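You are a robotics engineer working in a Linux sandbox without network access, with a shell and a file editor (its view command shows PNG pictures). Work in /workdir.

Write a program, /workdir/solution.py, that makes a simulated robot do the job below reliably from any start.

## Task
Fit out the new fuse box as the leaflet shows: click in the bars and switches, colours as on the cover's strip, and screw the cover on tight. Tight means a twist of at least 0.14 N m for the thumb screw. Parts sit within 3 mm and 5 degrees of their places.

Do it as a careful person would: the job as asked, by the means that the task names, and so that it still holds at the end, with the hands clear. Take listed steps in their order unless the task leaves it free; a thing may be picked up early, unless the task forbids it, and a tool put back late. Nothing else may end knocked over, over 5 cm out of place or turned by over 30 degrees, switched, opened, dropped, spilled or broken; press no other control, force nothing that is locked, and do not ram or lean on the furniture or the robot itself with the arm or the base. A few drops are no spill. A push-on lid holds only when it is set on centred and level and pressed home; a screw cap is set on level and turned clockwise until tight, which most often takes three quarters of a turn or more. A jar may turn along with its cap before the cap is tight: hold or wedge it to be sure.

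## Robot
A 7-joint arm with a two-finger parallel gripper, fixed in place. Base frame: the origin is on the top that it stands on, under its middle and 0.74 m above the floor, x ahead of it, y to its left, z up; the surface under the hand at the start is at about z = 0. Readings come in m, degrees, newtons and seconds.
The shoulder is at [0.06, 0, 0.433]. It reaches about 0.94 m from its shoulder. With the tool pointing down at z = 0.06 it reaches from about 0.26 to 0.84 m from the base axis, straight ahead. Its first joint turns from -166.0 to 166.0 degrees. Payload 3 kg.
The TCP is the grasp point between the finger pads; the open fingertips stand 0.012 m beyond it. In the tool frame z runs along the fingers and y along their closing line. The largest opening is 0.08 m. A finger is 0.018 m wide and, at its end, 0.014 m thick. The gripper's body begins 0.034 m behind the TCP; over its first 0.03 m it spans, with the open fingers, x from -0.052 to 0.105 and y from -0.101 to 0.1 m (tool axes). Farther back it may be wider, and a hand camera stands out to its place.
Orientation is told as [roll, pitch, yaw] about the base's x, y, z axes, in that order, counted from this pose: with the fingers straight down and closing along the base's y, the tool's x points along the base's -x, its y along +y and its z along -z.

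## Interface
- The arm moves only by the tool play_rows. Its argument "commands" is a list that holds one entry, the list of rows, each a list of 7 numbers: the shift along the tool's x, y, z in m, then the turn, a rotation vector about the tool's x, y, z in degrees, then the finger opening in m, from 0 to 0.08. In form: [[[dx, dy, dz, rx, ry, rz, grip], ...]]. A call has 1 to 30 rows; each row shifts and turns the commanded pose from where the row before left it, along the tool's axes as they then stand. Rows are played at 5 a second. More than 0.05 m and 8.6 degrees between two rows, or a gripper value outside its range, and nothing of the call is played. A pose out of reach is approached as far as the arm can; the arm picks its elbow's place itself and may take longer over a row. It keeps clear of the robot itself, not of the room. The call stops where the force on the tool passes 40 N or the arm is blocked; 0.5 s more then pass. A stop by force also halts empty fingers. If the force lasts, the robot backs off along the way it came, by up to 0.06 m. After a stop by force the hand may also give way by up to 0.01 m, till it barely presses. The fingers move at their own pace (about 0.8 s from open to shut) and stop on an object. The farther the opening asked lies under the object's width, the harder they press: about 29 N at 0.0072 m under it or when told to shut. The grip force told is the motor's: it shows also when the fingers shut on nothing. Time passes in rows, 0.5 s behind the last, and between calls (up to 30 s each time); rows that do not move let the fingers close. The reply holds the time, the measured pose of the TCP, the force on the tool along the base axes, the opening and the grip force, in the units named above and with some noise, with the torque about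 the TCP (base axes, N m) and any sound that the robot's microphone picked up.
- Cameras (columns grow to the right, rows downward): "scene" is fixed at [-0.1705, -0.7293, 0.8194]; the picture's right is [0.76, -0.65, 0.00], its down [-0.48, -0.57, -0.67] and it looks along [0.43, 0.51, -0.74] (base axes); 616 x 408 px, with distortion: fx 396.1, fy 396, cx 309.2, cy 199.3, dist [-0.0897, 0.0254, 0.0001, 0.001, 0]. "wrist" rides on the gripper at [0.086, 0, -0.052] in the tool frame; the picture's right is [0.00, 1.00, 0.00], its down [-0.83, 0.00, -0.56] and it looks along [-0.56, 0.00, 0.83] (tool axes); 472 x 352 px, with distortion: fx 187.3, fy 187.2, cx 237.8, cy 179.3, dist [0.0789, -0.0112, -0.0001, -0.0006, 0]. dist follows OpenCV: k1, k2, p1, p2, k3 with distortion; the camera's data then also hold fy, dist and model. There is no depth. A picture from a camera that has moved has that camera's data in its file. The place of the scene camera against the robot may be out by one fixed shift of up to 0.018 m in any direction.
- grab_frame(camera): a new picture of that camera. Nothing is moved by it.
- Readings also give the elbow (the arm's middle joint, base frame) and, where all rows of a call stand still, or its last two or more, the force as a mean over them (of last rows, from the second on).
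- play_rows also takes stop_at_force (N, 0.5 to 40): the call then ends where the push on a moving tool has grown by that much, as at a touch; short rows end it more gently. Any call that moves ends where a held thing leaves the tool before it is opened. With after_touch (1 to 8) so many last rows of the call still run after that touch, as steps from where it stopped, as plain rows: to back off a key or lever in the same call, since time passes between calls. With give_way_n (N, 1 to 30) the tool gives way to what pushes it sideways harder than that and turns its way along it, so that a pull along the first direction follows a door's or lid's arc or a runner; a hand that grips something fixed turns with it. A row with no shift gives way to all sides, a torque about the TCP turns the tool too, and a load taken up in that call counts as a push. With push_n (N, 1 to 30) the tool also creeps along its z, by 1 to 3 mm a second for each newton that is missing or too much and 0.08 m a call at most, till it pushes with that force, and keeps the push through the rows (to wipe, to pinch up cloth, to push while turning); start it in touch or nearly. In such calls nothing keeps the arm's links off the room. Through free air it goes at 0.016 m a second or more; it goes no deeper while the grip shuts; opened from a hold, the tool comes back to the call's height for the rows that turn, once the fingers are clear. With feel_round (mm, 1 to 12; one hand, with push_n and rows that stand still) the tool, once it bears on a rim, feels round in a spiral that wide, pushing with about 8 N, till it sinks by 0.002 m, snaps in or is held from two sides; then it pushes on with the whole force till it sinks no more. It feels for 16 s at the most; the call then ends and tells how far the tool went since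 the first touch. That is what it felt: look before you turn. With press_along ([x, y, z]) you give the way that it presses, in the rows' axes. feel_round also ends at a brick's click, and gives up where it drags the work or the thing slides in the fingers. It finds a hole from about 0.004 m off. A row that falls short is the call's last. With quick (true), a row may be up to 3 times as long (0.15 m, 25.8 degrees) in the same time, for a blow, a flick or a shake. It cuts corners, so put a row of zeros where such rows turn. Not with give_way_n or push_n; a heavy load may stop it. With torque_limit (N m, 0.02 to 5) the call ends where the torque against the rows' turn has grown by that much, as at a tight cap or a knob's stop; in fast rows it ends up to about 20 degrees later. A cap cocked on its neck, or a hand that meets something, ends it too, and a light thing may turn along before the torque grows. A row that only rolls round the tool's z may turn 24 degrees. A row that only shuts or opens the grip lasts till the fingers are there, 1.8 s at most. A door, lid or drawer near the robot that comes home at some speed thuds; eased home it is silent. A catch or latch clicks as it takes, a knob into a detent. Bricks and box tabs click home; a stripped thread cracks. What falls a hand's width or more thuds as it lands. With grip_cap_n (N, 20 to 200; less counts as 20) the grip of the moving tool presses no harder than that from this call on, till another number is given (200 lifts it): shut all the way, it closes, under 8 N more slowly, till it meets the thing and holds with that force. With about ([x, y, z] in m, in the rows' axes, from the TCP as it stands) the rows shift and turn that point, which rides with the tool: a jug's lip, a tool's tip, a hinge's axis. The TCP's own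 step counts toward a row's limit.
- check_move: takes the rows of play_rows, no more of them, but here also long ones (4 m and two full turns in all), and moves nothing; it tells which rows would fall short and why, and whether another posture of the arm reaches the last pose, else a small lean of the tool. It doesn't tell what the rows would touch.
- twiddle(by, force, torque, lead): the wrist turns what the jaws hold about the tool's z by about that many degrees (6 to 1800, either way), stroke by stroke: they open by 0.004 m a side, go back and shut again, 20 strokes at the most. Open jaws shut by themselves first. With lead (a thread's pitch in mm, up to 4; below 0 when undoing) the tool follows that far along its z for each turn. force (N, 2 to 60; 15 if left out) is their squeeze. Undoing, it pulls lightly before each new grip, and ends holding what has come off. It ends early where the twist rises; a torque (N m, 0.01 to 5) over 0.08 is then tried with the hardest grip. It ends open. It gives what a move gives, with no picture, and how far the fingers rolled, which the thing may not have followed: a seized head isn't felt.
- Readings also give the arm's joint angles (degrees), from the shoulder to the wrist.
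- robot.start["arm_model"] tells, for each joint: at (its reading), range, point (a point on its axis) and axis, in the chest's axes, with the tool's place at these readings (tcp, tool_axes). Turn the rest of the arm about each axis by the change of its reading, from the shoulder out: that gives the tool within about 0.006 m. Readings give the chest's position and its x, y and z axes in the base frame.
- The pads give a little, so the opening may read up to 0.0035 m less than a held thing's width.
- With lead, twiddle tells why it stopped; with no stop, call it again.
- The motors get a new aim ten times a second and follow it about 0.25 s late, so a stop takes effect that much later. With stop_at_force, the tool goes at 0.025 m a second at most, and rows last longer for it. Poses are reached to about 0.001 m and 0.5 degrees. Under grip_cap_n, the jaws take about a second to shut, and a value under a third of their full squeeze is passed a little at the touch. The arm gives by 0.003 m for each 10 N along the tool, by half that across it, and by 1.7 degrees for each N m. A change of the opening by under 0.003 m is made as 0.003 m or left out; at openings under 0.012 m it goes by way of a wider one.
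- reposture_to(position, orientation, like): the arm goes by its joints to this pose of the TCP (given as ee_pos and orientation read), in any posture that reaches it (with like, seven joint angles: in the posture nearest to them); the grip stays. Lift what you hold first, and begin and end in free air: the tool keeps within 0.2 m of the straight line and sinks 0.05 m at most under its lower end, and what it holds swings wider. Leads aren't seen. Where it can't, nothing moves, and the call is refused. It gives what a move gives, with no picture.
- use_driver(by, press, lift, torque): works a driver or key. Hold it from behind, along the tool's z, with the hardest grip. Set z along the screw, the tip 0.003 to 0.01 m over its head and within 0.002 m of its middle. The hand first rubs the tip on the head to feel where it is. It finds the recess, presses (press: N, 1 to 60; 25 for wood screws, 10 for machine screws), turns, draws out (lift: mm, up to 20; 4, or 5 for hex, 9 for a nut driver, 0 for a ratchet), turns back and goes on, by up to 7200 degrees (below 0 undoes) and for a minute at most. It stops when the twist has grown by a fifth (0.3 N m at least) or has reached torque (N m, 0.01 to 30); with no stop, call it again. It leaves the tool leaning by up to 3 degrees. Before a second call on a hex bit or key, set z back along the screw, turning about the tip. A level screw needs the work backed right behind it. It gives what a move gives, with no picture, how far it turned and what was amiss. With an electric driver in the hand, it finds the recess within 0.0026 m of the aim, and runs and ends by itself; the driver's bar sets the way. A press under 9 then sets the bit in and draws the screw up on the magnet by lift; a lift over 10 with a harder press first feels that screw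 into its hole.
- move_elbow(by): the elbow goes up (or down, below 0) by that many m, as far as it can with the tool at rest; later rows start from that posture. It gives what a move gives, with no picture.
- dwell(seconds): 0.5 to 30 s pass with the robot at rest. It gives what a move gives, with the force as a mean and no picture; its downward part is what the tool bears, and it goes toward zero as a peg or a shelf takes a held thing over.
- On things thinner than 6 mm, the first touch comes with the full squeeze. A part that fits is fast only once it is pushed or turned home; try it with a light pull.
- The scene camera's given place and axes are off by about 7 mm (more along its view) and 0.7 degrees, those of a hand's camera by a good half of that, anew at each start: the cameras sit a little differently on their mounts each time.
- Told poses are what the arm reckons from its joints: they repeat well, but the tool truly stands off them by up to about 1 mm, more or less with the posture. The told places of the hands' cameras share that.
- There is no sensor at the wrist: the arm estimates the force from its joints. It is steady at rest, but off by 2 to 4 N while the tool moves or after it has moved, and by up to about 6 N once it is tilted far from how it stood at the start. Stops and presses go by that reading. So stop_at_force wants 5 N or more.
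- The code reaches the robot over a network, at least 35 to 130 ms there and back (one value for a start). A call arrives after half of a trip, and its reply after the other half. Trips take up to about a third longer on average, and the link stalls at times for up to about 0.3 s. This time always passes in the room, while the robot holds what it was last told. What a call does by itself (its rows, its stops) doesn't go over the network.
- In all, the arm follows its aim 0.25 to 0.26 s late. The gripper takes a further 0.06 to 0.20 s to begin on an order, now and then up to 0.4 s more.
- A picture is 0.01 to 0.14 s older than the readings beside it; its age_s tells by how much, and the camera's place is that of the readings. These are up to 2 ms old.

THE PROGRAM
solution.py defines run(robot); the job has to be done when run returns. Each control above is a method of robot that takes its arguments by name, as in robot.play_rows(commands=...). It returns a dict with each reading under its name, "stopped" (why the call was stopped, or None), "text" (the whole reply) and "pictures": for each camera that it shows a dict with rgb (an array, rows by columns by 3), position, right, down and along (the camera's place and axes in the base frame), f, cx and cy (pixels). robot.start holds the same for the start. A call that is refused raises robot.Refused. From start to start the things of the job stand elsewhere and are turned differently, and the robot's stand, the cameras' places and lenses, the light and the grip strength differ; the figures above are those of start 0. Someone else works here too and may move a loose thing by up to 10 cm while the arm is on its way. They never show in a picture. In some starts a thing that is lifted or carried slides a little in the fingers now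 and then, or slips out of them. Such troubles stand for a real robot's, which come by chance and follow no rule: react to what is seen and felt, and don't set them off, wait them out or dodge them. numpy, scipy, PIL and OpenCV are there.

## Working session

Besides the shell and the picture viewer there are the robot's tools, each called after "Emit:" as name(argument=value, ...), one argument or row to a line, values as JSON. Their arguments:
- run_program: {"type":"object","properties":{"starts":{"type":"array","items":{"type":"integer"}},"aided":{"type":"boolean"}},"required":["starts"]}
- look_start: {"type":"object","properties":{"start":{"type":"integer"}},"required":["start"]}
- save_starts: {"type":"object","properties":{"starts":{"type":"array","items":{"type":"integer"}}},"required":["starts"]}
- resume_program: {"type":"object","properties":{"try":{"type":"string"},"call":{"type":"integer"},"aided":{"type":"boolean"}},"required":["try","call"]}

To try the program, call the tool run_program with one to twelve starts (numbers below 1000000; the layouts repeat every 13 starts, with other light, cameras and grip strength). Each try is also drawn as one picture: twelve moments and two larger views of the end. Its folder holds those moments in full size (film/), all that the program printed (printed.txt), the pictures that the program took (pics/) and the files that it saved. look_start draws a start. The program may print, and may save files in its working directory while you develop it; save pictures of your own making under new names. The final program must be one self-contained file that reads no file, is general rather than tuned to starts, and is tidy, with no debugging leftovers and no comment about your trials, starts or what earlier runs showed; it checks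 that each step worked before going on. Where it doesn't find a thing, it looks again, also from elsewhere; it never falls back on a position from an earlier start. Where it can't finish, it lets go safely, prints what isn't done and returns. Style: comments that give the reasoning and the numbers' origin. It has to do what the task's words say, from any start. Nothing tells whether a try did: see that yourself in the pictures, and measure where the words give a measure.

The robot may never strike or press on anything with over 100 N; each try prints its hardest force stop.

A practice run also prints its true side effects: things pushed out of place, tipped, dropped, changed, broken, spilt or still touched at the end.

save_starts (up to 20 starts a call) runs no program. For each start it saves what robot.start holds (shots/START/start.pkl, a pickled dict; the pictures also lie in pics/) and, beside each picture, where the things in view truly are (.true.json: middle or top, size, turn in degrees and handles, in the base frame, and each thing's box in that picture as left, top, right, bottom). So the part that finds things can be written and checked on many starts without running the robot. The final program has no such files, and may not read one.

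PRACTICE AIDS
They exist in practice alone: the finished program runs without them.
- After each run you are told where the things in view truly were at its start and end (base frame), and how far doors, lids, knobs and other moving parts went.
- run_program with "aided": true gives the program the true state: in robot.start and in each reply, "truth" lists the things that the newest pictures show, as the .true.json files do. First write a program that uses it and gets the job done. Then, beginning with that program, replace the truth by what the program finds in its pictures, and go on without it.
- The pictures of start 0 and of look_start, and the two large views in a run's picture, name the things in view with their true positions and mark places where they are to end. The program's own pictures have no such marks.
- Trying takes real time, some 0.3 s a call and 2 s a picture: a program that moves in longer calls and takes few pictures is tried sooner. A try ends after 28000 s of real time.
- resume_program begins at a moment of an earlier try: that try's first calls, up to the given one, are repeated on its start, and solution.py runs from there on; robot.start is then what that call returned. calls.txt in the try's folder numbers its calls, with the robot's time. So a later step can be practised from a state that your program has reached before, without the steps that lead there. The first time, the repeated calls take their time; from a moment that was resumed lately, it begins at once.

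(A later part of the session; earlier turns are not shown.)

```bash
cd /workdir; wc -l src/*.py; cat src/a_geom.py src/b_shapes.py
```

```text
   73 src/a_geom.py
  239 src/b_shapes.py
  339 src/c_vision.py
  163 src/d_arm.py
  186 src/e_bench.py
  294 src/f_plan.py
  286 src/g_hands.py
  309 src/h_job.py
 1889 total
import collections
import contextlib
import functools
import itertools
import math

import cv2
import numpy as np
from scipy.optimize import linear_sum_assignment
from scipy.spatial.transform import Rotation


# ------------------------------------------------------------------ poses (4 x 4, mm)

def shift(x=0.0, y=0.0, z=0.0):
    pose = np.eye(4)
    pose[:3, 3] = x, y, z
    return pose


def turn(x=0.0, y=0.0, z=0.0):
    """The turn by a rotation vector in degrees."""
    pose = np.eye(4)
    pose[:3, :3] = cv2.Rodrigues(np.radians([x, y, z]).astype(float))[0]
    return pose


def upright(x, y, yaw, z=0.0):
    return shift(x, y, z) @ turn(z=yaw)


def inverse(pose):
    back = np.eye(4)
    back[:3, :3] = pose[:3, :3].T
    back[:3, 3] = -pose[:3, 3] @ pose[:3, :3]
    return back


def carry(pose, points):
    return np.asarray(points, float) @ pose[:3, :3].T + pose[:3, 3]


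def twist(pose):
    """A pose as six numbers: its shift, then its rotation vector in degrees."""
    return np.r_[pose[:3, 3], Rotation.from_matrix(pose[:3, :3]).as_rotvec(degrees=True)]


def untwist(six):
    return shift(*six[:3]) @ turn(*six[3:])


def apart(a, b):
    """Distance (mm) and angle (degrees) between two poses."""
    six = twist(inverse(a) @ b)
    return np.linalg.norm(six[:3]), np.linalg.norm(six[3:])


def blend(a, b, share):
    return a @ untwist(twist(inverse(a) @ b) * share)


def yaw_of(pose):
    return math.degrees(math.atan2(pose[1, 0], pose[0, 0]))


def wrap(angle, middle=0.0):
    return (angle - middle + 180) % 360 - 180 + middle


def unit(vectors):
    return vectors / np.maximum(np.linalg.norm(vectors, axis=-1, keepdims=True), 1e-9)


# ------------------------------------------------------------------ shapes

# Rough colours (red, green, blue as shares of white). They only say which way
# the colour changes across an edge.
TONES = dict(white=(1, 1, 1), dark=(.22, .21, .21), steel=(.85, .86, .88), grey=(.36, .35, .36),
             wood=(.85, .68, .47), board=(.55, .4, .24), brass=(.68, .52, .2), copper=(.5, .3, .2),
             table=(.54, .42, .33), paint=(.5, .42, .58), red=(.95, .35, .33), purple=(.62, .45, .8),
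             blue=(.33, .48, .78), green=(.33, .6, .33), yellow=(.98, .85, .35), orange=(.98, .65, .38),
             black=(.3, .3, .3))
EDGE_STEP = 2.0


def block(x0, x1, y0, y1, z0, z1, tone):
    x0, x1, y0, y1 = *sorted((x0, x1)), *sorted((y0, y1))
    return np.array([(x0, y0), (x1, y0), (x1, y1), (x0, y1)], float), z0, z1, tone


def rod(x, y, radius, z0, z1, tone, sides=12):
    angles = np.arange(sides) * 2 * math.pi / sides
    radius *= 2 / (1 + math.cos(math.pi / sides))
    return np.c_[x + radius * np.cos(angles), y + radius * np.sin(angles)], z0, z1, tone


def label(x0, x1, y0, y1, z, tone):
    return block(x0, x1, y0, y1, z - .1, z + .1, tone)


class Shape:
    """A union of upright convex prisms, kept as bounding planes and as points along the edges.

    The first prism's tone is the one that the shape is known by."""

    def __init__(self, prisms):
        self.prisms, self.tone = prisms, prisms[0][3]
        planes, self.first, self.corners, tones, edges = [], [], [], [], []
        for outline, z0, z1, tone in prisms:
            self.first.append(len(planes))
            self.corners.append(np.array([(*corner, z) for corner in outline for z in (z0, z1)]))
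            planes += [(0, 0, 1, z1), (0, 0, -1, -z0)]
            for a, b in zip(outline, np.roll(outline, -1, 0)):
                normal = unit(np.array([b[1] - a[1], a[0] - b[0]]))
                planes.append((*normal, 0, normal @ a))
                edges.append(((*a, z1), (*b, z1)))
                if z1 - z0 > 1:
                    edges += [((*a, z0), (*b, z0)), ((*a, z0), (*a, z1))]
            tones += [TONES[tone]] * (len(outline) + 2)
        planes = np.array(planes, np.float32)
        self.normals, self.offsets, self.tones = planes[:, :3], planes[:, 3], np.array(tones)
        self.owner = np.searchsorted(self.first, np.arange(len(planes)), 'right') - 1
        points, tangents, ranks = [], [], []
        for a, b in np.array(edges, float):
            count = max(1, round(np.linalg.norm(b - a) / EDGE_STEP))
            points.append(a + np.outer((np.arange(count) + .5) / count, b - a))
            tangents.append(np.tile(unit(b - a), (count, 1)))
            ranks.append(np.arange(count) - count // 2)
        self.points, self.tangents, self.ranks = map(np.concatenate, (points, tangents, ranks))
        self.low, self.high = self.points.min(0), self.points.max(0)
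        self.middle = (self.low + self.high) / 2
        self.radius = np.linalg.norm(self.high - self.middle)
        self.vertices = np.concatenate(self.corners)

    def joined(self, other, pose):
        """This shape with another standing upright in it."""
        return Shape(self.prisms + [(outline @ pose[:2, :2].T + pose[:2, 3], z0 + pose[2, 3], z1 + pose[2, 3], tone)
                                    for outline, z0, z1, tone in other.prisms])

    def near(self, points, margin):
        return ((points > self.low - margin) & (points < self.high + margin)).all(1)

    def distance(self, points):
        """How far each point lies outside (negative inside); a little short at corners."""
        heights = points.astype(np.float32) @ self.normals.T - self.offsets
        return np.maximum.reduceat(heights, self.first, 1).min(1)

    def trace(self, origin, rays):
        """Where rays from one point first meet the shape: distance (inf for none) and plane."""
        slope = rays.astype(np.float32) @ self.normals.T
        slope[abs(slope) < 1e-7] = 1e-7
        at = (self.offsets - self.normals @ origin.astype(np.float32)) / slope
        entries = np.where(slope < 0, at, -np.inf)
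        enter = np.maximum.reduceat(entries, self.first, 1)
        leave = np.minimum.reduceat(np.where(slope > 0, at, np.inf), self.first, 1)
        enter[(enter >= leave) | (enter <= 0)] = np.inf
        prism = enter.argmin(1)
        plane = np.where(self.owner == prism[:, None], entries, -np.inf).argmax(1)
        return enter.min(1), plane


class Thing:
    """A shape at a pose in the base frame."""

    def __init__(self, name, shape, pose):
        self.name, self.shape, self.pose = name, shape, pose
        self.colours, self.lost, self.fresh, self.doubtful = [], False, False, False

    def at(self, pose):
        return Thing(self.name, self.shape, pose)

    @property
    def middle(self):
        return carry(self.pose, self.shape.middle)

    @property
    def bounds(self):
        vertices = carry(self.pose, self.shape.vertices)
        return vertices.min(0), vertices.max(0)


def gap(a, b, enough=30.0):
    """Clearance between two things, counted up to enough.

    Convex bodies overlap only if an edge of one enters the other."""
    (low_a, high_a), (low_b, high_b) = a.bounds, b.bounds
    if max((low_a - high_b).max(), (low_b - high_a).max()) > enough:
        return enough
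    least = enough
    for one, other in ((a, b), (b, a)):
        points = carry(inverse(other.pose) @ one.pose, one.shape.points)
        points = points[other.shape.near(points, enough)]
        if len(points):
            least = min(least, float(other.shape.distance(points).min()))
    return least


def overlap(a, b):
    """Whether two things would fill the same space, with the inner halves of their prisms."""
    return any(other.shape.distance(carry(inverse(other.pose) @ one.pose, np.concatenate(
        [np.r_[(corners + corners.mean(0)) / 2, [corners.mean(0)]] for corners in one.shape.corners]))).min() < -1.5
        for one, other in ((a, b), (b, a))) or gap(a, b, 1) < -3


def room(things, others, enough=30.0):
    return min((gap(thing, other, enough) for thing in things for other in others), default=enough)


def lowest(things):
    return min(thing.bounds[0][2] for thing in things)


# The kit's sizes in mm, measured in pictures of it. Every part has its origin under its middle.
# In the box and the cover x runs along the rail and +y is the side of the earth and neutral bars.
MODULE = 18
FLOOR, CLIP_TOP, RIM, POST_TOP, POST_X = 17.5, 22.5, 45.0, 76.0, 133.0
ON_RAIL = 30.5
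BAR_SEATS = {'neutral bar': (60, 60, 40, 'blue'), 'earth bar': (-60, 60, 40, 'green'),
             'busbar': (-18, -34, 81, 'orange')}


def box_shape():
    parts = [block(-147.3, 147.3, -82.3, 82.3, 13, FLOOR, 'white'), block(-167.1, 167.1, -99.5, 99.5, 0, 13, 'board'),
             block(-108.7, 108.7, -17.6, 17.6, 34.4, 35.2, 'steel'), block(-108.7, 108.7, -12, 12, FLOOR, 34.4, 'steel')]
    for side in (-1, 1):
        parts += [block(-150, 150, side * 82.3, side * 84.9, 13, RIM, 'white'),
                  block(side * 147.3, side * 150, -82.3, 82.3, 13, RIM, 'white'),
                  block(side * 108.7, side * 115.6, -19.7, 19.7, 29, 48.8, 'steel'),
                  rod(side * POST_X, 0, 8, FLOOR, 62, 'white'), rod(side * POST_X, 0, 7.8, 62, POST_TOP, 'brass'),
                  rod(side * POST_X, 0, 2.5, POST_TOP - .1, POST_TOP + .1, 'dark', 8)]
    for x, y, half, tone in BAR_SEATS.values():
        length, width = (25, 5) if half < 50 else (30, 4.5)
        parts.append(label(x - length, x + length, y - width, y + width, FLOOR, tone))
        for end in (-1, 1):
            inner, outer = x + end * (half + .6), x + end * (half + 3.2)
            parts.append(block(inner, outer, y - 9.2, y + 9.2, FLOOR, CLIP_TOP, 'white'))
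            parts += [block(inner - end * 7, inner, y + side * 6.6, y + side * 9.2, FLOOR, CLIP_TOP, 'white') for side in (-1, 1)]
    return Shape(parts)


@functools.cache
def breaker_shape(modules, tone='paint'):
    half = modules * MODULE / 2 - .15
    parts = [block(-half, half, -26, 41, 5.7, 44, 'white'), block(-half, half, -41, -26, 11.3, 44, 'white'),
             block(-half, half, -26, -18, 0, 5.7, 'white'), block(-half, half, 18, 41, 0, 5.7, 'white'),
             block(-half, half, -22.5, 22.5, 44, 62, 'white'),
             label(1.2 - half, half - 1.2, 1.5, 20.9, 62, tone), label(2.4 - half, half - 2.4, -17.9, -2.2, 62, 'dark'),
             block(3 - half, half - 3, -17, -10.2, 62, 69.5, tone)]
    for x in (np.arange(modules) - (modules - 1) / 2) * MODULE:
        parts += [rod(x, y, 3.7, 43.9, 44.1, 'grey', 8) for y in (-32, 32)]
    return Shape(parts)


def bar_shape(tone):
    return Shape([block(-40, 40, -6, 6, 0, 20, tone), block(-37, 37, -4, 4, 20, 29, 'brass')])


def busbar_shape():
    pins = [block(k * MODULE - 2, k * MODULE + 2, -.6, .6, 11, 23, 'copper') for k in range(-4, 5)]
    return Shape([block(-81, 81, -6, 6, 0, 11, 'grey')] + pins)


COVER_TOP, HANDLE_Y, STRIP_Y = 33.3, -46.0, 33.2


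def cover_shape():
    under = COVER_TOP - 2
    parts = [block(-50, 50, HANDLE_Y - 5, HANDLE_Y + 5, COVER_TOP, 49, 'white'),
             label(-107.3, 107.3, STRIP_Y - 3.9, STRIP_Y + 3.9, COVER_TOP, 'paint'),
             label(-45, 45, 62.5, 73.7, COVER_TOP, 'yellow')]
    for side in (-1, 1):
        parts += [block(-150, 150, side * 23.4, side * 85, under, COVER_TOP, 'white'),
                  block(side * 109, side * 150, -23.4, 23.4, under, COVER_TOP, 'white'),
                  block(-150, 150, side * 82.5, side * 85, 0, under, 'white'),
                  block(side * 147.5, side * 150, -82.5, 82.5, 0, under, 'white'),
                  rod(side * POST_X, 0, 3.3, COVER_TOP - .1, COVER_TOP + .1, 'dark', 8)]
    return Shape(parts)


def rack_shape():
    return Shape([block(-45, 45, -22, 22, 0, 22, 'wood')])


def leaflet_shape():
    return Shape([block(-210, 210, 3, 305, -3, 0, 'white')])


def screw_shape():
    return Shape([rod(0, 0, 10.7, 19, 29, 'dark', 16), rod(0, 0, 2.5, 0, 19, 'steel', 8)])


@functools.cache
def finger_shape(opening, extra=0.0):
    """Both fingers in the tool frame: pads 18 x 14 up to 12 beyond the TCP, thicker behind them, then their slide."""
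    parts = [block(-32, 32, -101, 101, -45, -34, 'dark')]
    for side in (-1, 1):
        for z0, z1, thick in ((-8, 12 + extra, 14), (-15, -8, 20), (-34, -15, 27)):
            parts.append(block(-9 - extra, 9 + extra, side * (opening / 2 - extra), side * (opening / 2 + thick + extra),
                               z0, z1, 'dark'))
    return Shape(parts)


# The hand's body within the bounds that the robot's description gives, its camera, and the wrist.
PALM = Shape([block(-32, 32, -101, 101, -110, -34, 'white'), block(-52, 105, -28, 28, -110, -34, 'dark'),
              rod(0, 0, 65, -330, -110, 'white', 8)])


# The plate that the arm stands on overhangs the table; behind it stands a mast.
STAND = Thing('stand', Shape([block(-210, 140, -130, 230, 70, 100, 'dark'), rod(0, 0, 110, 0, 70, 'steel'),
                              rod(60, 0, 75, 100, 400, 'white'), rod(-170, 180, 30, 100, 900, 'dark')]), np.eye(4))
```

```bash
cd /workdir; cat src/d_arm.py src/e_bench.py
```

```text
# ------------------------------------------------------------------ the arm

FINGERS_DOWN = turn(y=180)
SHOULDER = np.array([60.0, 0.0, 433.0])
# From the shoulder to the wrist at the two ends of the elbow's range.
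FOLDED, STRETCHED = 212.0, 710.0


class Trouble(Exception):
    """A step did not work as planned."""


def tool_pose(x, y, z, yaw, lean=0.0):
    """Fingers down, turned by yaw; a lean above 0 swings the camera's side of the hand up."""
    return upright(x, y, yaw, z) @ turn(y=lean) @ FINGERS_DOWN


def to_polar(pose):
    """A tool pose as seen from the first joint: azimuth, radius, height, tilt (2 numbers), spin.

    The spin is about the last joint's angle, negated, which runs from -119 to 209 degrees."""
    x, y, z = pose[:3, 3] - SHOULDER * (1, 1, 0)
    azimuth = math.degrees(math.atan2(y, x))
    local = turn(z=-azimuth) @ pose @ FINGERS_DOWN
    axis = np.cross((0, 0, 1), local[:3, 2])
    tilt = unit(axis) * math.degrees(math.atan2(np.linalg.norm(axis), local[2, 2]))
    return np.array([azimuth, math.hypot(x, y), z, tilt[0], tilt[1], wrap(yaw_of(turn(*-tilt) @ local), 45)])


def from_polar(polar):
    azimuth, radius, z, tilt_x, tilt_y, spin = polar
    return (shift(*SHOULDER[:2]) @ turn(z=azimuth) @ shift(radius, 0, z) @ turn(tilt_x, tilt_y)
            @ turn(z=spin) @ FINGERS_DOWN)


def elbow_and_wrist(pose):
    """With the elbow on top: the distance from the shoulder to the wrist, and the wrist's bend in degrees.

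    In the arm's model the wrist's centre lies 207 behind the TCP and 88 to the shoulder's side, the
    elbow is 327 from the shoulder and 393 from the wrist, and the forearm's axis is 12 degrees off that line."""
    wrist = carry(pose, (0, 0, -206.8)) - SHOULDER
    along = wrist @ pose[:3, 2]
    aside = math.sqrt(max(wrist @ wrist - along ** 2, 0)) - 88.3
    span = math.hypot(along, aside)
    cosine = (392.8 ** 2 + span ** 2 - 326.6 ** 2) / (2 * 392.8 * span)
    return span, math.degrees(math.atan2(aside, along) - math.acos(max(-1, min(cosine, 1)))) - 12.1


def ease(pose):
    """How far inside the joints' ranges a tool pose lies (about mm; below 0: outside)."""
    span, bend = elbow_and_wrist(pose)
    spin = to_polar(pose)[5]
    return min(span - FOLDED, 2 * (STRETCHED - span), 3 * (bend + 33), 2 * (spin + 112), 2 * (202 - spin))


def straight(start, goal, step=45.0):
    distance, angle = apart(start, goal)
    count = max(1, math.ceil(distance / step), math.ceil(angle / 8))
    return [blend(start, goal, k / count) for k in range(1, count + 1)]


def arc(start, goal):
    """Poses from start to goal round the first joint, within the limits of a row (50 mm, 8.6 degrees)."""
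    a, b = to_polar(start), to_polar(goal)
    for count in itertools.count(max(1, math.ceil(apart(start, goal)[1] / 8.3))):
        poses = [from_polar(a + (b - a) * k / count) for k in range(1, count)] + [goal]
        if (np.max([apart(p, q) for p, q in zip([start] + poses, poses)], 0) < (47, 8.3)).all():
            return poses


class Arm:
    """The robot's controls in terms of absolute tool poses in mm."""

    def __init__(self, robot):
        self.robot = robot
        self.read(robot.start)
        self.aim, self.grip = self.pose, self.width

    def read(self, reply):
        self.reply = reply
        self.pose = shift(*np.array(reply['ee_pos']) * 1000)
        self.pose[:3, :3] = Rotation.from_euler('xyz', reply['orientation'], degrees=True).as_matrix()
        self.pose = self.pose @ FINGERS_DOWN
        self.width = reply['width'] * 1000
        self.heard = str(reply.get('heard') or '')

    def rows(self, poses, start):
        steps = [twist(inverse(a) @ b) for a, b in zip([start] + poses, poses)]
        return [[*(float(v) for v in np.round(step[:3] / 1000, 6)),
                 *(float(v) for v in np.where(abs(step[3:]) > 1e-4, step[3:], 0)), self.grip / 1000] for step in steps]

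    def play(self, poses, **options):
        """Go through the poses; tells whether the last one was reached."""
        heard = ''
        for first in range(0, len(poses), 30):
            part = poses[first:first + 30]
            self.read(self.robot.play_rows(commands=[self.rows(part, self.aim)], **options))
            self.heard = heard = heard + self.heard
            distance, angle = apart(part[-1], self.pose)
            # Half a degree of doubt about the tool's axes adds up to 1 % of the way.
            if self.reply['stopped'] or distance > 4 + apart(self.aim, part[-1])[0] / 100 or angle > 3:
                self.aim = self.pose
                return False
            # Rows count from the commanded pose, on which the arm lands with up to 1 mm of scatter,
            # so a reading corrects the reckoned aim only in part.
            self.aim = blend(part[-1], self.pose, .25 if distance < 1.5 else .7)
        return True

    def can(self, poses):
        picked = poses[::-math.ceil(len(poses) / 30)][::-1]
        return 'fall short' not in self.robot.check_move(commands=[self.rows(picked, self.aim)])['text']

    def go(self, goal, step=45.0, **options):
        return self.play(straight(self.aim, goal, step), **options)

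    def settle(self, goal):
        """The arm lands some 0.3 mm off, differently each time; go again until it is nearer than that."""
        for _ in range(4):
            if np.linalg.norm((self.pose - goal)[:2, 3]) < .3:
                break
            self.go(goal)

    def press(self, force, rows=8, **options):
        """Creep straight down until the tool pushes with this force."""
        down = [float(v) for v in -self.aim[2, :3].round(4)]
        self.play([self.aim] * rows, push_n=force, press_along=down, **options)
        self.aim = self.pose

    @property
    def twisted(self):
        """How far the upper arm and the forearm are rolled; with the elbow on top, neither is."""
        return max(abs(self.reply['joint angles'][k]) for k in (2, 4))

    def untwist(self):
        """Put the elbow back on top. Rows let the arm roll, and a rolled wrist flips over when it straightens.

        In steps of 40 degrees the tool strays by no more than 15 mm."""
        azimuth, *_, spin = to_polar(self.aim)
        angles = Rotation.from_matrix((self.aim @ FINGERS_DOWN)[:3, :3]).as_euler('xyz', degrees=True)
        before = math.inf
        while 15 < self.twisted < before - 10:
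            before, like = self.twisted, np.array(self.reply['joint angles'])
            like[::2] += ((azimuth, 0, 0, -spin) - like[::2]) * min(1, 40 / before)
            with contextlib.suppress(self.robot.Refused):
                self.read(self.robot.reposture_to(position=(self.aim[:3, 3] / 1000).tolist(), orientation=angles.tolist(),
                                                  like=like.tolist()))

    def spin(self, angle, strokes):
        """Turn a knob clockwise: shut, roll, open and roll back, so many times."""
        def rows(opening, roll):
            return [[0, 0, 0, 0, 0, step, opening / 1000] for step in (0, *[roll / 3] * 3, 0)]
        self.read(self.robot.play_rows(commands=[(rows(12, angle) + rows(self.grip, -angle)) * strokes]))
        self.aim = self.pose

    def twiddle(self, **options):
        self.read(self.robot.twiddle(**options))
        self.aim, self.grip = self.pose, self.width

    def open(self, opening):
        self.grip = float(opening)
        self.play([self.aim])


# ------------------------------------------------------------------ what lies on the bench

NARROW, WIDE, SCREW, RACK = 'breaker', 'wide switch', 'thumb screw', 'screw rack'
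# The leaflet's list of parts: colour and width in modules of each switch.
SWITCHES = [('red', 2), ('purple', 2), ('green', 1), ('yellow', 1), ('orange', 1), *[('black', 1)] * 2, *[('blue', 1)] * 3]
# One model for each kind of thing, as it stands at the start, and how many the kit has.
MODELS = {model.name: model for model in (
    Thing('box', box_shape(), np.eye(4)), Thing('cover', cover_shape(), np.eye(4)),
    Thing('leaflet', leaflet_shape(), turn(x=60)), Thing(RACK, rack_shape(), np.eye(4)),
    Thing('neutral bar', bar_shape('blue'), np.eye(4)), Thing('earth bar', bar_shape('green'), np.eye(4)),
    Thing('busbar', busbar_shape(), np.eye(4)), Thing(WIDE, breaker_shape(2), np.eye(4)),
    Thing(NARROW, breaker_shape(1), np.eye(4)), Thing(SCREW, screw_shape(), np.eye(4)))}
KIT = {**dict.fromkeys(MODELS, 1), WIDE: 2, NARROW: 8, SCREW: 0}
RACK_HOLES = [shift(x, 0, 8) for x in (-25, 25)]


def evidence(share, count):
    """Above 1 for a real thing; clutter matches up to half of a model's edges."""
    return (share - .46) * math.sqrt(min(count, 100))


def in_view(thing, photos, others):
    """The share of a thing (of the leaflet: of its lower half) that at least one of the photos has a free view of."""
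    points = carry(thing.pose, thing.shape.points[::7])
    points, seen = points[points[:, 2] < 140], False
    for photo in photos:
        rays = points - photo.pose[:3, 3]
        depth = render(photo.pose[:3, 3], unit(rays), others)[0]
        seen |= photo.inside(photo.project(points), 12) & (depth > np.linalg.norm(rays, axis=1))
    return seen.mean()


def candidates(model, photos, others, centre, reach, most=6):
    """Things like the model that the photos show round centre, each with the evidence for it."""
    found, eye = [], photos[0].eye
    finder, fix = Finder(model, photos, others), eye.fix
    coarse = round(finder.cell * 1.3)
    # One long edge, such as the table's, fits any model whose other edges are out of view.
    poses = [pose for _, pose in finder.search(centre, reach)
             if np.linalg.norm((pose[:3, 3] - SHOULDER)[:2]) < 920 and in_view(model.at(pose), photos, others) > .65]
    for pose in poses[:most]:
        if finder.cell > 5:
            pose = max(finder.peaks(pose[:2, 3], 40), key=lambda peak: peak[0], default=(0, pose))[1]
        for flip in (0, 180) if len(finder.yaws) < 36 else (0,):
            thing = model.at(pose @ turn(z=flip))
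            (share,), (count,) = fit([thing], photos, others, radii=(coarse, .7 * coarse, 4, 3, 2, 2), calibrate=not eye.calibrated)
            if evidence(share, count) > 1 and not any(overlap(thing, other) for other in others) and in_view(thing, photos, others) > .6:
                colours = colours_of(thing, model.shape.tone, photos, others)
                # A nearly whole outline counts even where shade or print spoils the colour.
                if evidence(share, count) > 4 or colours and np.median(affinity(np.concatenate(colours), model.shape.tone)) > .3:
                    found.append((evidence(share, count), thing))
            eye.fix = fix
    return sorted(found, key=lambda pair: -pair[0])


class Bench:
    """The loose things that have been found, kept up to date from wrist photos.

    A part that has been fitted becomes part of the box's shape."""

    def __init__(self):
        self.things, self.wanted = [], dict(KIT)

    def named(self, *names):
        return [thing for thing in self.things if thing.name in names]

    @property
    def box(self):
        return self.named('box')[0]

    @property
    def tall(self):
        """What reaches into the height of travel."""
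        return [STAND] + self.named('leaflet') + [bar for bar in self.named('busbar') if abs(bar.pose[2, 0]) > .9]

    def but(self, *things):
        return [STAND] + [thing for thing in self.things if thing not in things and not thing.lost]

    def missing(self, names=KIT):
        return [name for name in names if len(self.named(name)) < self.wanted[name]]

    def discover(self, names, photos, centre=(400, 0), reach=700):
        """Add what the photos show of the kinds still missing, the surest first."""
        found = [pair for name in self.missing(names) for pair in candidates(
            MODELS[name], photos, self.but(), centre, reach, 4 + 5 * (self.wanted[name] - len(self.named(name))))]
        for strength, thing in sorted(found, key=lambda pair: -pair[0]):
            if self.missing([thing.name]) and not any(overlap(thing, other) for other in self.but()):
                thing.doubtful = strength < 2.5
                # A bar looks the same from both ends; as it is laid out, it points the way that the box does.
                if thing.name in BAR_SEATS and thing.pose[:3, 0] @ self.box.pose[:3, 0] < 0:
                    thing.pose = thing.pose @ turn(z=180)
                self.things.append(thing)
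                self.note_colour(thing, photos)
                if thing.colours:
                    self.refresh(thing, photos)

    def note_colour(self, thing, photos):
        """A switch's model takes on the colour seen; with a wrong one its two ends would be confused."""
        if thing.name in (NARROW, WIDE):
            modules = 1 + (thing.name == WIDE)
            thing.colours += colours_of(MODELS[thing.name].at(thing.pose), 'paint', photos, self.but(thing))
            if thing.colours:
                thing.shape = breaker_shape(modules, min((colour for colour, width in SWITCHES if width == modules),
                                                         key=lambda colour: hue_cost(thing.colours, colour)))

    def refresh(self, thing, photos):
        """Fit a thing anew. True if it is seen, False if it is gone, None if the photos can't tell."""
        def attempt(start):
            moved = thing.at(thing.pose @ start)
            (share,), (count,) = fit([moved], photos, self.but(thing), (5, 5, .02, .02, .02, 4), (8, 5, 3, 2, 2))
            return share, count, moved.pose

        share, count, pose = first = attempt(np.eye(4))
        if thing.name in (NARROW, WIDE) and thing.pose[2, 2] > .9:
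            share, count, pose = max(first, attempt(turn(z=180)), key=lambda one: one[0])
        elif thing.name in ('box', 'cover') and share < .8:
            # Their long edges fit nearly as well when they have moved lengthwise, so only a clear gain counts.
            others = (attempt(shift(x)) for x in (-9, 9, -18, 18))
            share, count, pose = next((one for one in others if one[0] > max(.8, share + .12)), first)
        # Where a thing is expected, less will do than in a search.
        if evidence(share + .15, count) > 1:
            thing.pose = pose
            self.note_colour(thing, photos)
            return True
        return False if count > 30 and share < .33 else None

    def join(self, thing, pose):
        self.things.remove(thing)
        self.wanted[thing.name] -= 1
        self.box.shape = self.box.shape.joined(thing.shape, pose)


class Table:
    """Where a thing may be set down: among the things that stand on the table, and on like wood near them."""
    CELL = 10

    def __init__(self, things, photos):
        self.grid = square_grid((350, 0), 80, self.CELL, 0)
        feet = np.concatenate([carry(thing.pose, thing.shape.vertices) for thing in things])
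        among = cv2.fillConvexPoly(np.zeros(self.grid.shape[:2], np.uint8), cv2.convexHull(self.cells(feet[feet[:, 2] < 20])), 1)
        views, votes = np.zeros((2, *among.shape))
        hues = [shade(photo.sample(photo.project(self.grid), cv2.blur(photo.image, (3, 3))))[..., 1:] for photo in photos]
        seen = [photo.inside(photo.project(self.grid)) & (photo.sample(photo.project(self.grid), photo.free_of([STAND, *things])) > .9)
                for photo in photos]
        wood = np.median(np.concatenate([hue[mask & (among > 0)] for hue, mask in zip(hues, seen)]), 0)
        for hue, mask in zip(hues, seen):
            views += mask
            votes += mask & (np.linalg.norm(hue - wood, axis=-1) < .5 * np.linalg.norm(wood))
        bare = cv2.medianBlur(np.uint8((votes > .6 * views) | among), 5) & cv2.dilate(among, np.ones((41, 41)))
        for thing in things:
            if thing.name == 'leaflet':
                # It stands at the back, where a wall may be near.
                bare[(self.grid - thing.pose[:3, 3]) @ unit(thing.pose[:3, 1] * (1, 1, 0)) > 60] = 0
        self.mask = cv2.erode(bare, np.ones((3, 3)))

    def cells(self, points):
        return np.round((points[:, :2] - self.grid[0, 0, :2]) / self.CELL).astype(np.int32).clip(0, len(self.grid) - 1)

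    def bears(self, thing):
        """Whether the middle two thirds of the thing lie over the table."""
        columns, rows = self.cells(thing.middle + (carry(thing.pose, thing.shape.vertices) - thing.middle) * .7).T
        return self.mask[rows, columns].all()


def read_strip(cover, photos, others):
    """The switches' colours and places along the rail, as the cover's strip shows them."""
    colours = [colour for colour, modules in SWITCHES for _ in range(modules)]
    places = (np.arange(len(colours)) - (len(colours) - 1) / 2) * MODULE
    costs = []
    for x in places:
        patch = Thing('patch', Shape([label(x - 6.5, x + 6.5, STRIP_Y - 2.5, STRIP_Y + 2.5, COVER_TOP, 'paint')]), cover.pose)
        samples = colours_of(patch, 'paint', photos, others)
        if not samples:
            return None
        costs.append([hue_cost(samples, colour) for colour in colours])
    order = [colours[k] for k in linear_sum_assignment(costs)[1]]
    slots = []
    while order:
        colour, modules = order[0], dict(SWITCHES)[order[0]]
        if order[:modules] != [colour] * modules:
            return None
        slots.append((colour, modules, places[:modules].mean()))
        order, places = order[modules:], places[modules:]
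    return slots
```

```bash
cd /workdir; cat src/f_plan.py
```

```text
# ------------------------------------------------------------------ planning

# The tool's pose in the thing's frame, the thing's width there, and the opening to come with.
# A light part turns square to the jaws as they shut, so they may come askew: by so much, in the tool's frame.
Grip = collections.namedtuple('Grip', 'pose width opening skew', defaults=[np.eye(4)])
# The toggles of fitted switches and the stand's plate reach up to 100. Long ways are gone higher still,
# since a part that swings in the fingers hangs lower than is known.
CLEAR_Z, TRAVEL_Z = 115.0, 135.0
BARS = ('neutral bar', 'earth bar')

# How each part is held to be fitted: TCP, width, and the opening at which it is let go in the box.
# A switch is held by its nose, a little to its free side, so that the fingers pass the last one's nose.
# The busbar's body lies too near the rail for a finger, so it is held by its middle pin.
FITTING = {**dict.fromkeys((NARROW, WIDE), ((-2.5, 0, 58), 45, 54)), **dict.fromkeys(BARS, ((0, 0, 24), 12, 15)),
           'busbar': ((0, 0, 29), 1.2, 5), 'cover': ((0, HANDLE_Y, 47), 10, 15), SCREW: ((0, 0, 32), 21.4, 28)}
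# All pairs of faces by which a thing can be moved: their middle, the axis that they face along, their distance.
PINCHES = {
    **{name: [(0, 0, 56, 'y', 45), (0, 33, 22, 'z', 44)] + [(0, y, z, 'x', width) for y, z in ((0, 50), (0, 30), (-25, 28), (25, 28))]
       for name, width in ((NARROW, 17.7), (WIDE, 35.7))},
    **dict.fromkeys(BARS, [pinch for x in (0, -32, 32) for pinch in ((x, 0, 10, 'y', 12), (x, 0, 14.5, 'z', 29))] + [(0, 0, 33, 'x', 74)]),
    'busbar': [pinch for x in (0, -36, 36, -72, 72) for pinch in ((x, 0, 10, 'y', 12), (x, 0, 11.5, 'z', 23))]
    + [(x, 0, 23, 'y', 1.2) for x in range(-54, 55, MODULE)],
    SCREW: [(0, 0, 24, 'y', 21.4), (0, 0, 6, 'y', 5)],
    'cover': [(x, HANDLE_Y, 43, 'y', 10) for x in (0, -35, 35)] + [(x, 54.2, 28, 'y', 61.6) for x in (0, -70, 70)]
    + [(x, y, 28, 'x', 41) for x in (-129.5, 129.5) for y in (-11, 11)],
    'box': [(x, y, 38, 'y', 3) for x in range(-120, 121, 30) for y in (-83.5, 83.5)]
    + [(x, 0, 69, axis, 15.6) for x in (-POST_X, POST_X) for axis in 'xy']}
# How a part can come to rest, besides standing.
TUMBLES = {**dict.fromkeys((NARROW, WIDE, *BAR_SEATS), [turn(y=90), turn(y=-90), turn(x=90), turn(x=-90)]),
           SCREW: [turn(y=66), turn(y=90), turn(y=180)]}


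def hand(tool, opening):
    return [Thing('fingers', finger_shape(round(opening)), tool), Thing('palm', PALM, tool)]


def fitting_grips(thing):
    if thing.name == SCREW and thing.pose[2, 2] < .9:
        # A fallen screw is taken with the hand leaning over its knob; it goes in with a lean of up to 47 degrees.
        return list(backed_off(thing, [grip for grip in pinches(thing, 52) if grip.pose[2, 2] < -.68 and grip.width > 20]))
    point, width, least = FITTING[thing.name]
    ways = itertools.product(range(0, 360, 30), (0, 20, -20)) if thing.name == SCREW else ((0, 0), (180, 0))
    return [Grip(tool_pose(*point, *way), width, opening) for way in ways for opening in (width + 16, least)]


def pinches(thing, steepest=35):
    """All grips from above, leaning about the closing line by up to so many degrees."""
    closing = dict(x=turn(z=90), y=np.eye(4), z=turn(x=90))
    grips = [Grip(shift(*point) @ closing[axis] @ turn(y=lean) @ FINGERS_DOWN @ turn(z=flip), width, min(width + 14, 80))
             for *point, axis, width in PINCHES[thing.name] for lean in range(-180, 180, 5) for flip in (0, 180)]
    return [grip for grip in grips if -(thing.pose @ grip.pose)[2, 2] > math.cos(math.radians(steepest))
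            and abs((thing.pose @ grip.pose)[2, 1]) < .45]


def skewed(thing, grips):
    """The grips with the jaws turned 20 degrees about the vertical, or tipped by 12."""
    for grip in grips:
        up = (thing.pose @ grip.pose)[2, :3]
        for skew in (20 * up, -20 * up, *np.cross((12 * up, -12 * up), (0, 1, 0))):
            yield grip._replace(skew=turn(*skew), opening=min(grip.opening + 8, 80))


def backed_off(thing, grips, *postures):
    """The grips, each moved along the fingers, or up, as far as the thing itself and the table require."""
    for grip in grips:
        down = -(thing.pose @ grip.pose)[2, :3]
        for back, up in ((0, 0), (4, 0), (0, 4), (8, 0), (0, 8), (12, 0), (0, 11)):
            offset = shift(*-down * up) @ shift(z=-back)
            tools = [thing.pose @ grip.pose @ grip.skew @ offset] + [one.pose @ grip.pose @ offset for one in postures]
            if all(lowest(hand(tool, grip.opening)) > 1.5 for tool in tools) and room(hand(tools[0], grip.opening), [thing], 3) > 1.5:
                yield grip._replace(pose=grip.pose @ offset, skew=inverse(offset) @ grip.skew @ offset)
                break


def raised(tool, opening, load=None, height=CLEAR_Z):
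    """The tool's pose lifted until hand and load (given in the tool's frame) clear all that lies on the bench.

    Near the base the elbow can't fold enough for that, so there the hand also leans its wrist
    outward, about the lowest point, which then still comes straight down."""
    def bottom(pose):
        return lowest(hand(pose, opening) + ([load.at(pose @ load.pose)] if load else []))

    pivot, axis = shift(*tool[:2, 3], bottom(tool)), unit(np.cross((0, 0, 1), tool[:3, 3] - SHOULDER))
    for lean in range(0, 21, 2):
        pose = pivot @ turn(*axis * lean) @ inverse(pivot) @ tool
        pose = shift(z=max(0, height - bottom(pose))) @ pose
        if elbow_and_wrist(pose)[0] > FOLDED + 6:
            break
    return pose


def above(thing, tool, opening):
    """The same for the empty hand over a thing that may stand taller."""
    return raised(tool, opening, height=max(thing.bounds[1][2] + 8, CLEAR_Z))


def leeway(thing, grip, others, lifted=True):
    """With how much to spare (about mm, up to 20) the hand gets down to this grip and up again."""
    tool, load = thing.pose @ grip.pose @ grip.skew, thing.at(inverse(grip.pose)) if lifted else None
    top = raised(tool, grip.opening, load)
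    spare = min(ease(tool), 3 * ease(top), 20)
    if spare > 0:
        fingers, palm = hand(tool, grip.opening)
        # The arm keeps its hand some 25 mm from its own stand.
        spare = min(spare, 4 * room([fingers], others, 5), 10 * lowest([fingers, palm]), 2 * (room([palm], others, 12) - 2),
                    gap(palm, STAND, 45) - 25)
    if spare > 0 and lifted:
        overhanging = [other for other in others if other.name in ('stand', 'leaflet')]
        spare = min(spare, 2 * room([thing.at(shift(z=z) @ thing.pose) for z in (0, 50, 100)], overhanging, 12) - 4)
    return spare


def seat_leeway(thing, grip, seat, tall):
    """The same at the thing's seat; a screw may go in at any turn."""
    turns = (yaw_of(grip.pose @ FINGERS_DOWN) + flip for flip in (0, 180)) if thing.name == SCREW else (0,)
    return max(leeway(thing.at(seat @ turn(z=-yaw)), grip, tall) for yaw in turns)


def direct_grips(thing, seat, others, tall):
    """The grips that both take a part from where it lies and fit it, the roomiest first, each with its leeway."""
    def merit(spare, grip):
        tool = thing.pose @ grip.pose
        return spare + grip.opening / 10 - 100 * (1 + tool[2, 2]) + ease(tool) / 1000

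    rated = [(leeway(thing, grip, others), grip) for grip in fitting_grips(thing) if thing.pose[2, 2] > .96 or thing.name == SCREW]
    rated = [(min(spare, 4 * seat_leeway(thing, grip, seat, tall)), grip) for spare, grip in rated if spare > 3]
    return sorted((pair for pair in rated if pair[0] > 3), key=lambda pair: -merit(*pair))


def route(start, goal, opening, load, tall):
    """The way from start to goal, clear of the stand and the leaflet, or None. It is a list of legs, each a list of poses.

    A long way has three: up and out, round, in and down. Between them there is room to untwist the arm."""
    first, last = raised(start, opening, load), raised(goal, opening, load)
    least_ease = min(0, ease(first) - 1)

    def clear(tool, margin=4):
        parts = hand(tool, opening) + ([load.at(tool @ load.pose)] if load else [])
        return ease(tool) > least_ease and lowest(parts) > CLEAR_Z - 4 and room(parts, tall, margin + 2) > margin

    # Repeated poses keep the lagging arm from cutting the corners.
    up, down = straight(start, first) + [first], [last] + straight(last, goal)
    if max(apart(first, last)) < 25 and clear(last):
        return [up + arc(first, last) + down]
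    ends = [to_polar(raised(end, opening, load, TRAVEL_Z)) for end in (start, goal)]
    # Inside a radius of 420 the wrist is almost straight, so the turning is done farther out if there is room.
    for rise, radii in itertools.product((0, 80, 160), ((420, 720), (420, 420), (360, 360), (320, 320))):
        out, over = (from_polar([end[0], np.clip(end[1], *radii), max(ends[0][2], ends[1][2]) + rise, *end[3:]]) for end in ends)
        legs = [arc(first, out), arc(out, over), arc(over, last)]
        if clear(out, 20) and clear(over, 20) and all(map(clear, itertools.chain(*legs))):
            return [up + legs[0], legs[1], legs[2] + down]
    return None


def resting(model, tumble):
    """The model tumbled over, with its middle above the origin and its lowest point on the table."""
    tumbled = model.at(tumble)
    return model.at(shift(*-tumbled.middle[:2], -tumbled.bounds[0][2]) @ tumble)


def settled(thing):
    """The thing as it would come to rest from its present slant."""
    up = thing.pose[2, :3]
    rest = max([np.eye(4), *TUMBLES.get(thing.name, ())], key=lambda tumble: tumble[2, :3] @ up)
    return resting(thing, turn(z=yaw_of(thing.pose @ inverse(rest))) @ rest)


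def free_spots(posture, near, yaws, others, table):
    """A resting thing moved to places on the table with room round it, the nearest first."""
    points = square_grid(near, 22, 30, 0).reshape(-1, 3)[:, :2]
    for point in points[np.argsort(np.linalg.norm(points - near[:2], axis=1))]:
        if 330 < np.linalg.norm(point - SHOULDER[:2]) < 720:
            for yaw in yaws:
                placed = posture.at(upright(*point, yaw) @ posture.pose)
                if table.bears(placed) and room([placed], others, 16) > 15:
                    yield placed


def carrying_grips(thing, posture, others, askew=False):
    """Grips that take a part from where it lies and can leave it in this posture, the best first."""
    def lean(grip):
        return max((one.pose @ grip.pose)[2, 2] for one in (thing, posture))

    def awkwardness(spare, grip):
        # A part held far from its middle tends to swing.
        return 40 * lean(grip) - spare + np.linalg.norm(grip.pose[:3, 3] - thing.shape.middle) / 5

    grips = [grip for grip in pinches(thing, 52) if lean(grip) < -.6]
    rated = [(leeway(thing, grip, others), grip) for grip in backed_off(thing, skewed(thing, grips) if askew else grips, posture)]
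    return [grip for spare, grip in sorted(rated, key=lambda pair: awkwardness(*pair)) if spare > 2]


def carries(thing, seat, others, keep_out, table, tall):
    """Ways to carry a part to a free spot from which it can be fitted: grips, and the part as set down.

    The hand can roll a fallen part by a quarter turn, and only about its closing line. Where that doesn't
    stand it up, it is first rolled on to another face or, failing that, moved to where it can be rolled."""
    def fits(placed):
        return any(spare > 14 for spare, _ in direct_grips(placed, seat, later, tall))

    def rolls(placed, postures):
        return any(ease(placed.pose @ grip.pose) > 80 for posture in postures for grip in carrying_grips(placed, posture, others))

    later, standing = others + list(keep_out), thing.at(np.eye(4))
    aims, yaws = [(standing, fits)], (0, 30, -30, 60, -60, 90)
    if thing.name == SCREW:
        aims, yaws = [(resting(thing, tumble), fits) for tumble in TUMBLES[SCREW][:2]], range(0, 360, 45)
        # From its head the hand can't roll a screw on to its side, but past the point where it topples.
        aims.append((resting(thing, turn(y=115)), lambda placed: thing.pose[2, 2] < -.9))
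    elif thing.pose[2, 2] < .9:
        rests = [resting(thing, tumble) for tumble in TUMBLES[thing.name] if tumble[2, :3] @ thing.pose[2, :3] < .9]
        aims += [(rest, lambda placed: rolls(placed, [standing])) for rest in rests]
        aims.append((resting(thing, thing.pose), lambda placed: rolls(placed, [standing, *rests])))
        yaws += (180, 135, -135, -90)
    for askew, (posture, suits) in itertools.product((False, True), aims):
        grips = carrying_grips(thing, posture, others, askew)[:12]
        spots = free_spots(posture, thing.middle, yaw_of(seat) + np.array(yaws), later, table)
        ways = (([grip for grip in grips if leeway(placed, grip._replace(skew=np.eye(4)), others) > 5], placed)
                for placed in itertools.islice(spots, 1500 if grips else 0))
        # A few ways, not next in line, in case the arm refuses the first.
        yield from itertools.islice((way for way in ways if way[0] and suits(way[1])), 0, 15, 7)


def sweep(thing, legs):
    """The thing at steps along a slide."""
    ends = np.cumsum(legs, 0)
    return [thing.at(shift(*end - leg * share) @ thing.pose) for leg, end in zip(legs, ends) for share in (.75, .5, .25, 0)]


def drag_grips(thing, leg, others):
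    """Grips to slide a thing by. A pull through its middle, from the leading side, doesn't turn it."""
    def awkwardness(grip):
        tool = thing.pose @ grip.pose
        lever = tool[:3, 3] - thing.middle
        return abs(np.cross(lever, unit(leg))[2]) - .3 * lever @ unit(leg) + 100 * (1 + tool[2, 2]) - min(ease(tool), 60) / 4

    for grip in backed_off(thing, sorted(pinches(thing), key=awkwardness)):
        if all(leeway(moved, grip, others, False) > 2 for moved in (thing, *sweep(thing, [leg])[::-2])):
            yield grip


def slides(thing, merit, fixed, loose, table):
    """Ways to slide a large thing over the table, the best first: one or two legs, and the parts in their way."""
    step = 20 * thing.pose[:3, :2] * [[1], [1], [0]]
    # Keep 25 mm from what has to stay and 12 mm from other parts, or at least come no nearer.
    margins = {other: min(25 if other in fixed else 12, gap(thing, other) - 1) for other in fixed + loose}

    @functools.cache
    def meets(cell):
        moved = thing.at(shift(*step @ cell) @ thing.pose)
        return {other for other, margin in margins.items() if gap(moved, other, margin + 1) < margin}

    ways = []
    for goal in itertools.product(range(-11, 12), repeat=2):
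        moved = thing.at(shift(*step @ goal) @ thing.pose)
        if table.bears(moved) and meets(goal).isdisjoint(fixed) and (worth := merit(moved.pose)) > 0:
            for via in {(0, 0), (goal[0], 0), (0, goal[1])}:
                cells = np.r_[np.linspace((0, 0), via, 12), np.linspace(via, goal, 12)].round().astype(int)
                met = set().union(*(meets(tuple(cell)) for cell in cells))
                legs = [step @ leg for leg in (via, np.subtract(goal, via)) if np.any(leg)]
                if legs and met.isdisjoint(fixed):
                    bother = sum(6 if other.name in (NARROW, WIDE) else 2 for other in met)
                    ways.append((worth - bother - sum(2 + .03 * np.linalg.norm(leg) for leg in legs), legs, met))
    for _, legs, met in sorted(ways, key=lambda way: -way[0])[:25]:
        starts = [thing, sweep(thing, legs)[3]]
        if all(next(drag_grips(start, leg, [o for o in fixed + loose if o not in met]), None) for start, leg in zip(starts, legs)):
            yield legs, sorted(met, key=lambda other: -other.shape.radius)


def bar_seat(name):
    return shift(*BAR_SEATS[name][:2], FLOOR)


# The places in the box that bound all the work on it.
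KEY_SEATS = [*((name, bar_seat(name)) for name in BAR_SEATS), *((NARROW, shift(x, 0, ON_RAIL)) for x in (0, -99, 99)),
             ('cover', shift(z=RIM)), *((SCREW, shift(x, 0, POST_TOP)) for x in (-POST_X, POST_X))]


def usual_seat(thing):
    return next(seat for name, seat in KEY_SEATS if name == thing.name.replace(WIDE, NARROW))


def box_merit(pose, tall):
    """How well the upright hand reaches all over a box at this pose. Parts hover with the TCP up to 120 high."""
    worst = 16
    for name, seat in KEY_SEATS:
        point, _, opening = FITTING[name]
        tool = max((pose @ seat @ tool_pose(*point, yaw) for yaw in (0, 180)), key=ease)
        worst = min(worst, ease(tool), ease(shift(z=120 - tool[2, 3]) @ tool))
        if worst > 0:
            worst = min(worst, 4 * (room(hand(tool, opening), tall, 14) - 4))
    return worst
```

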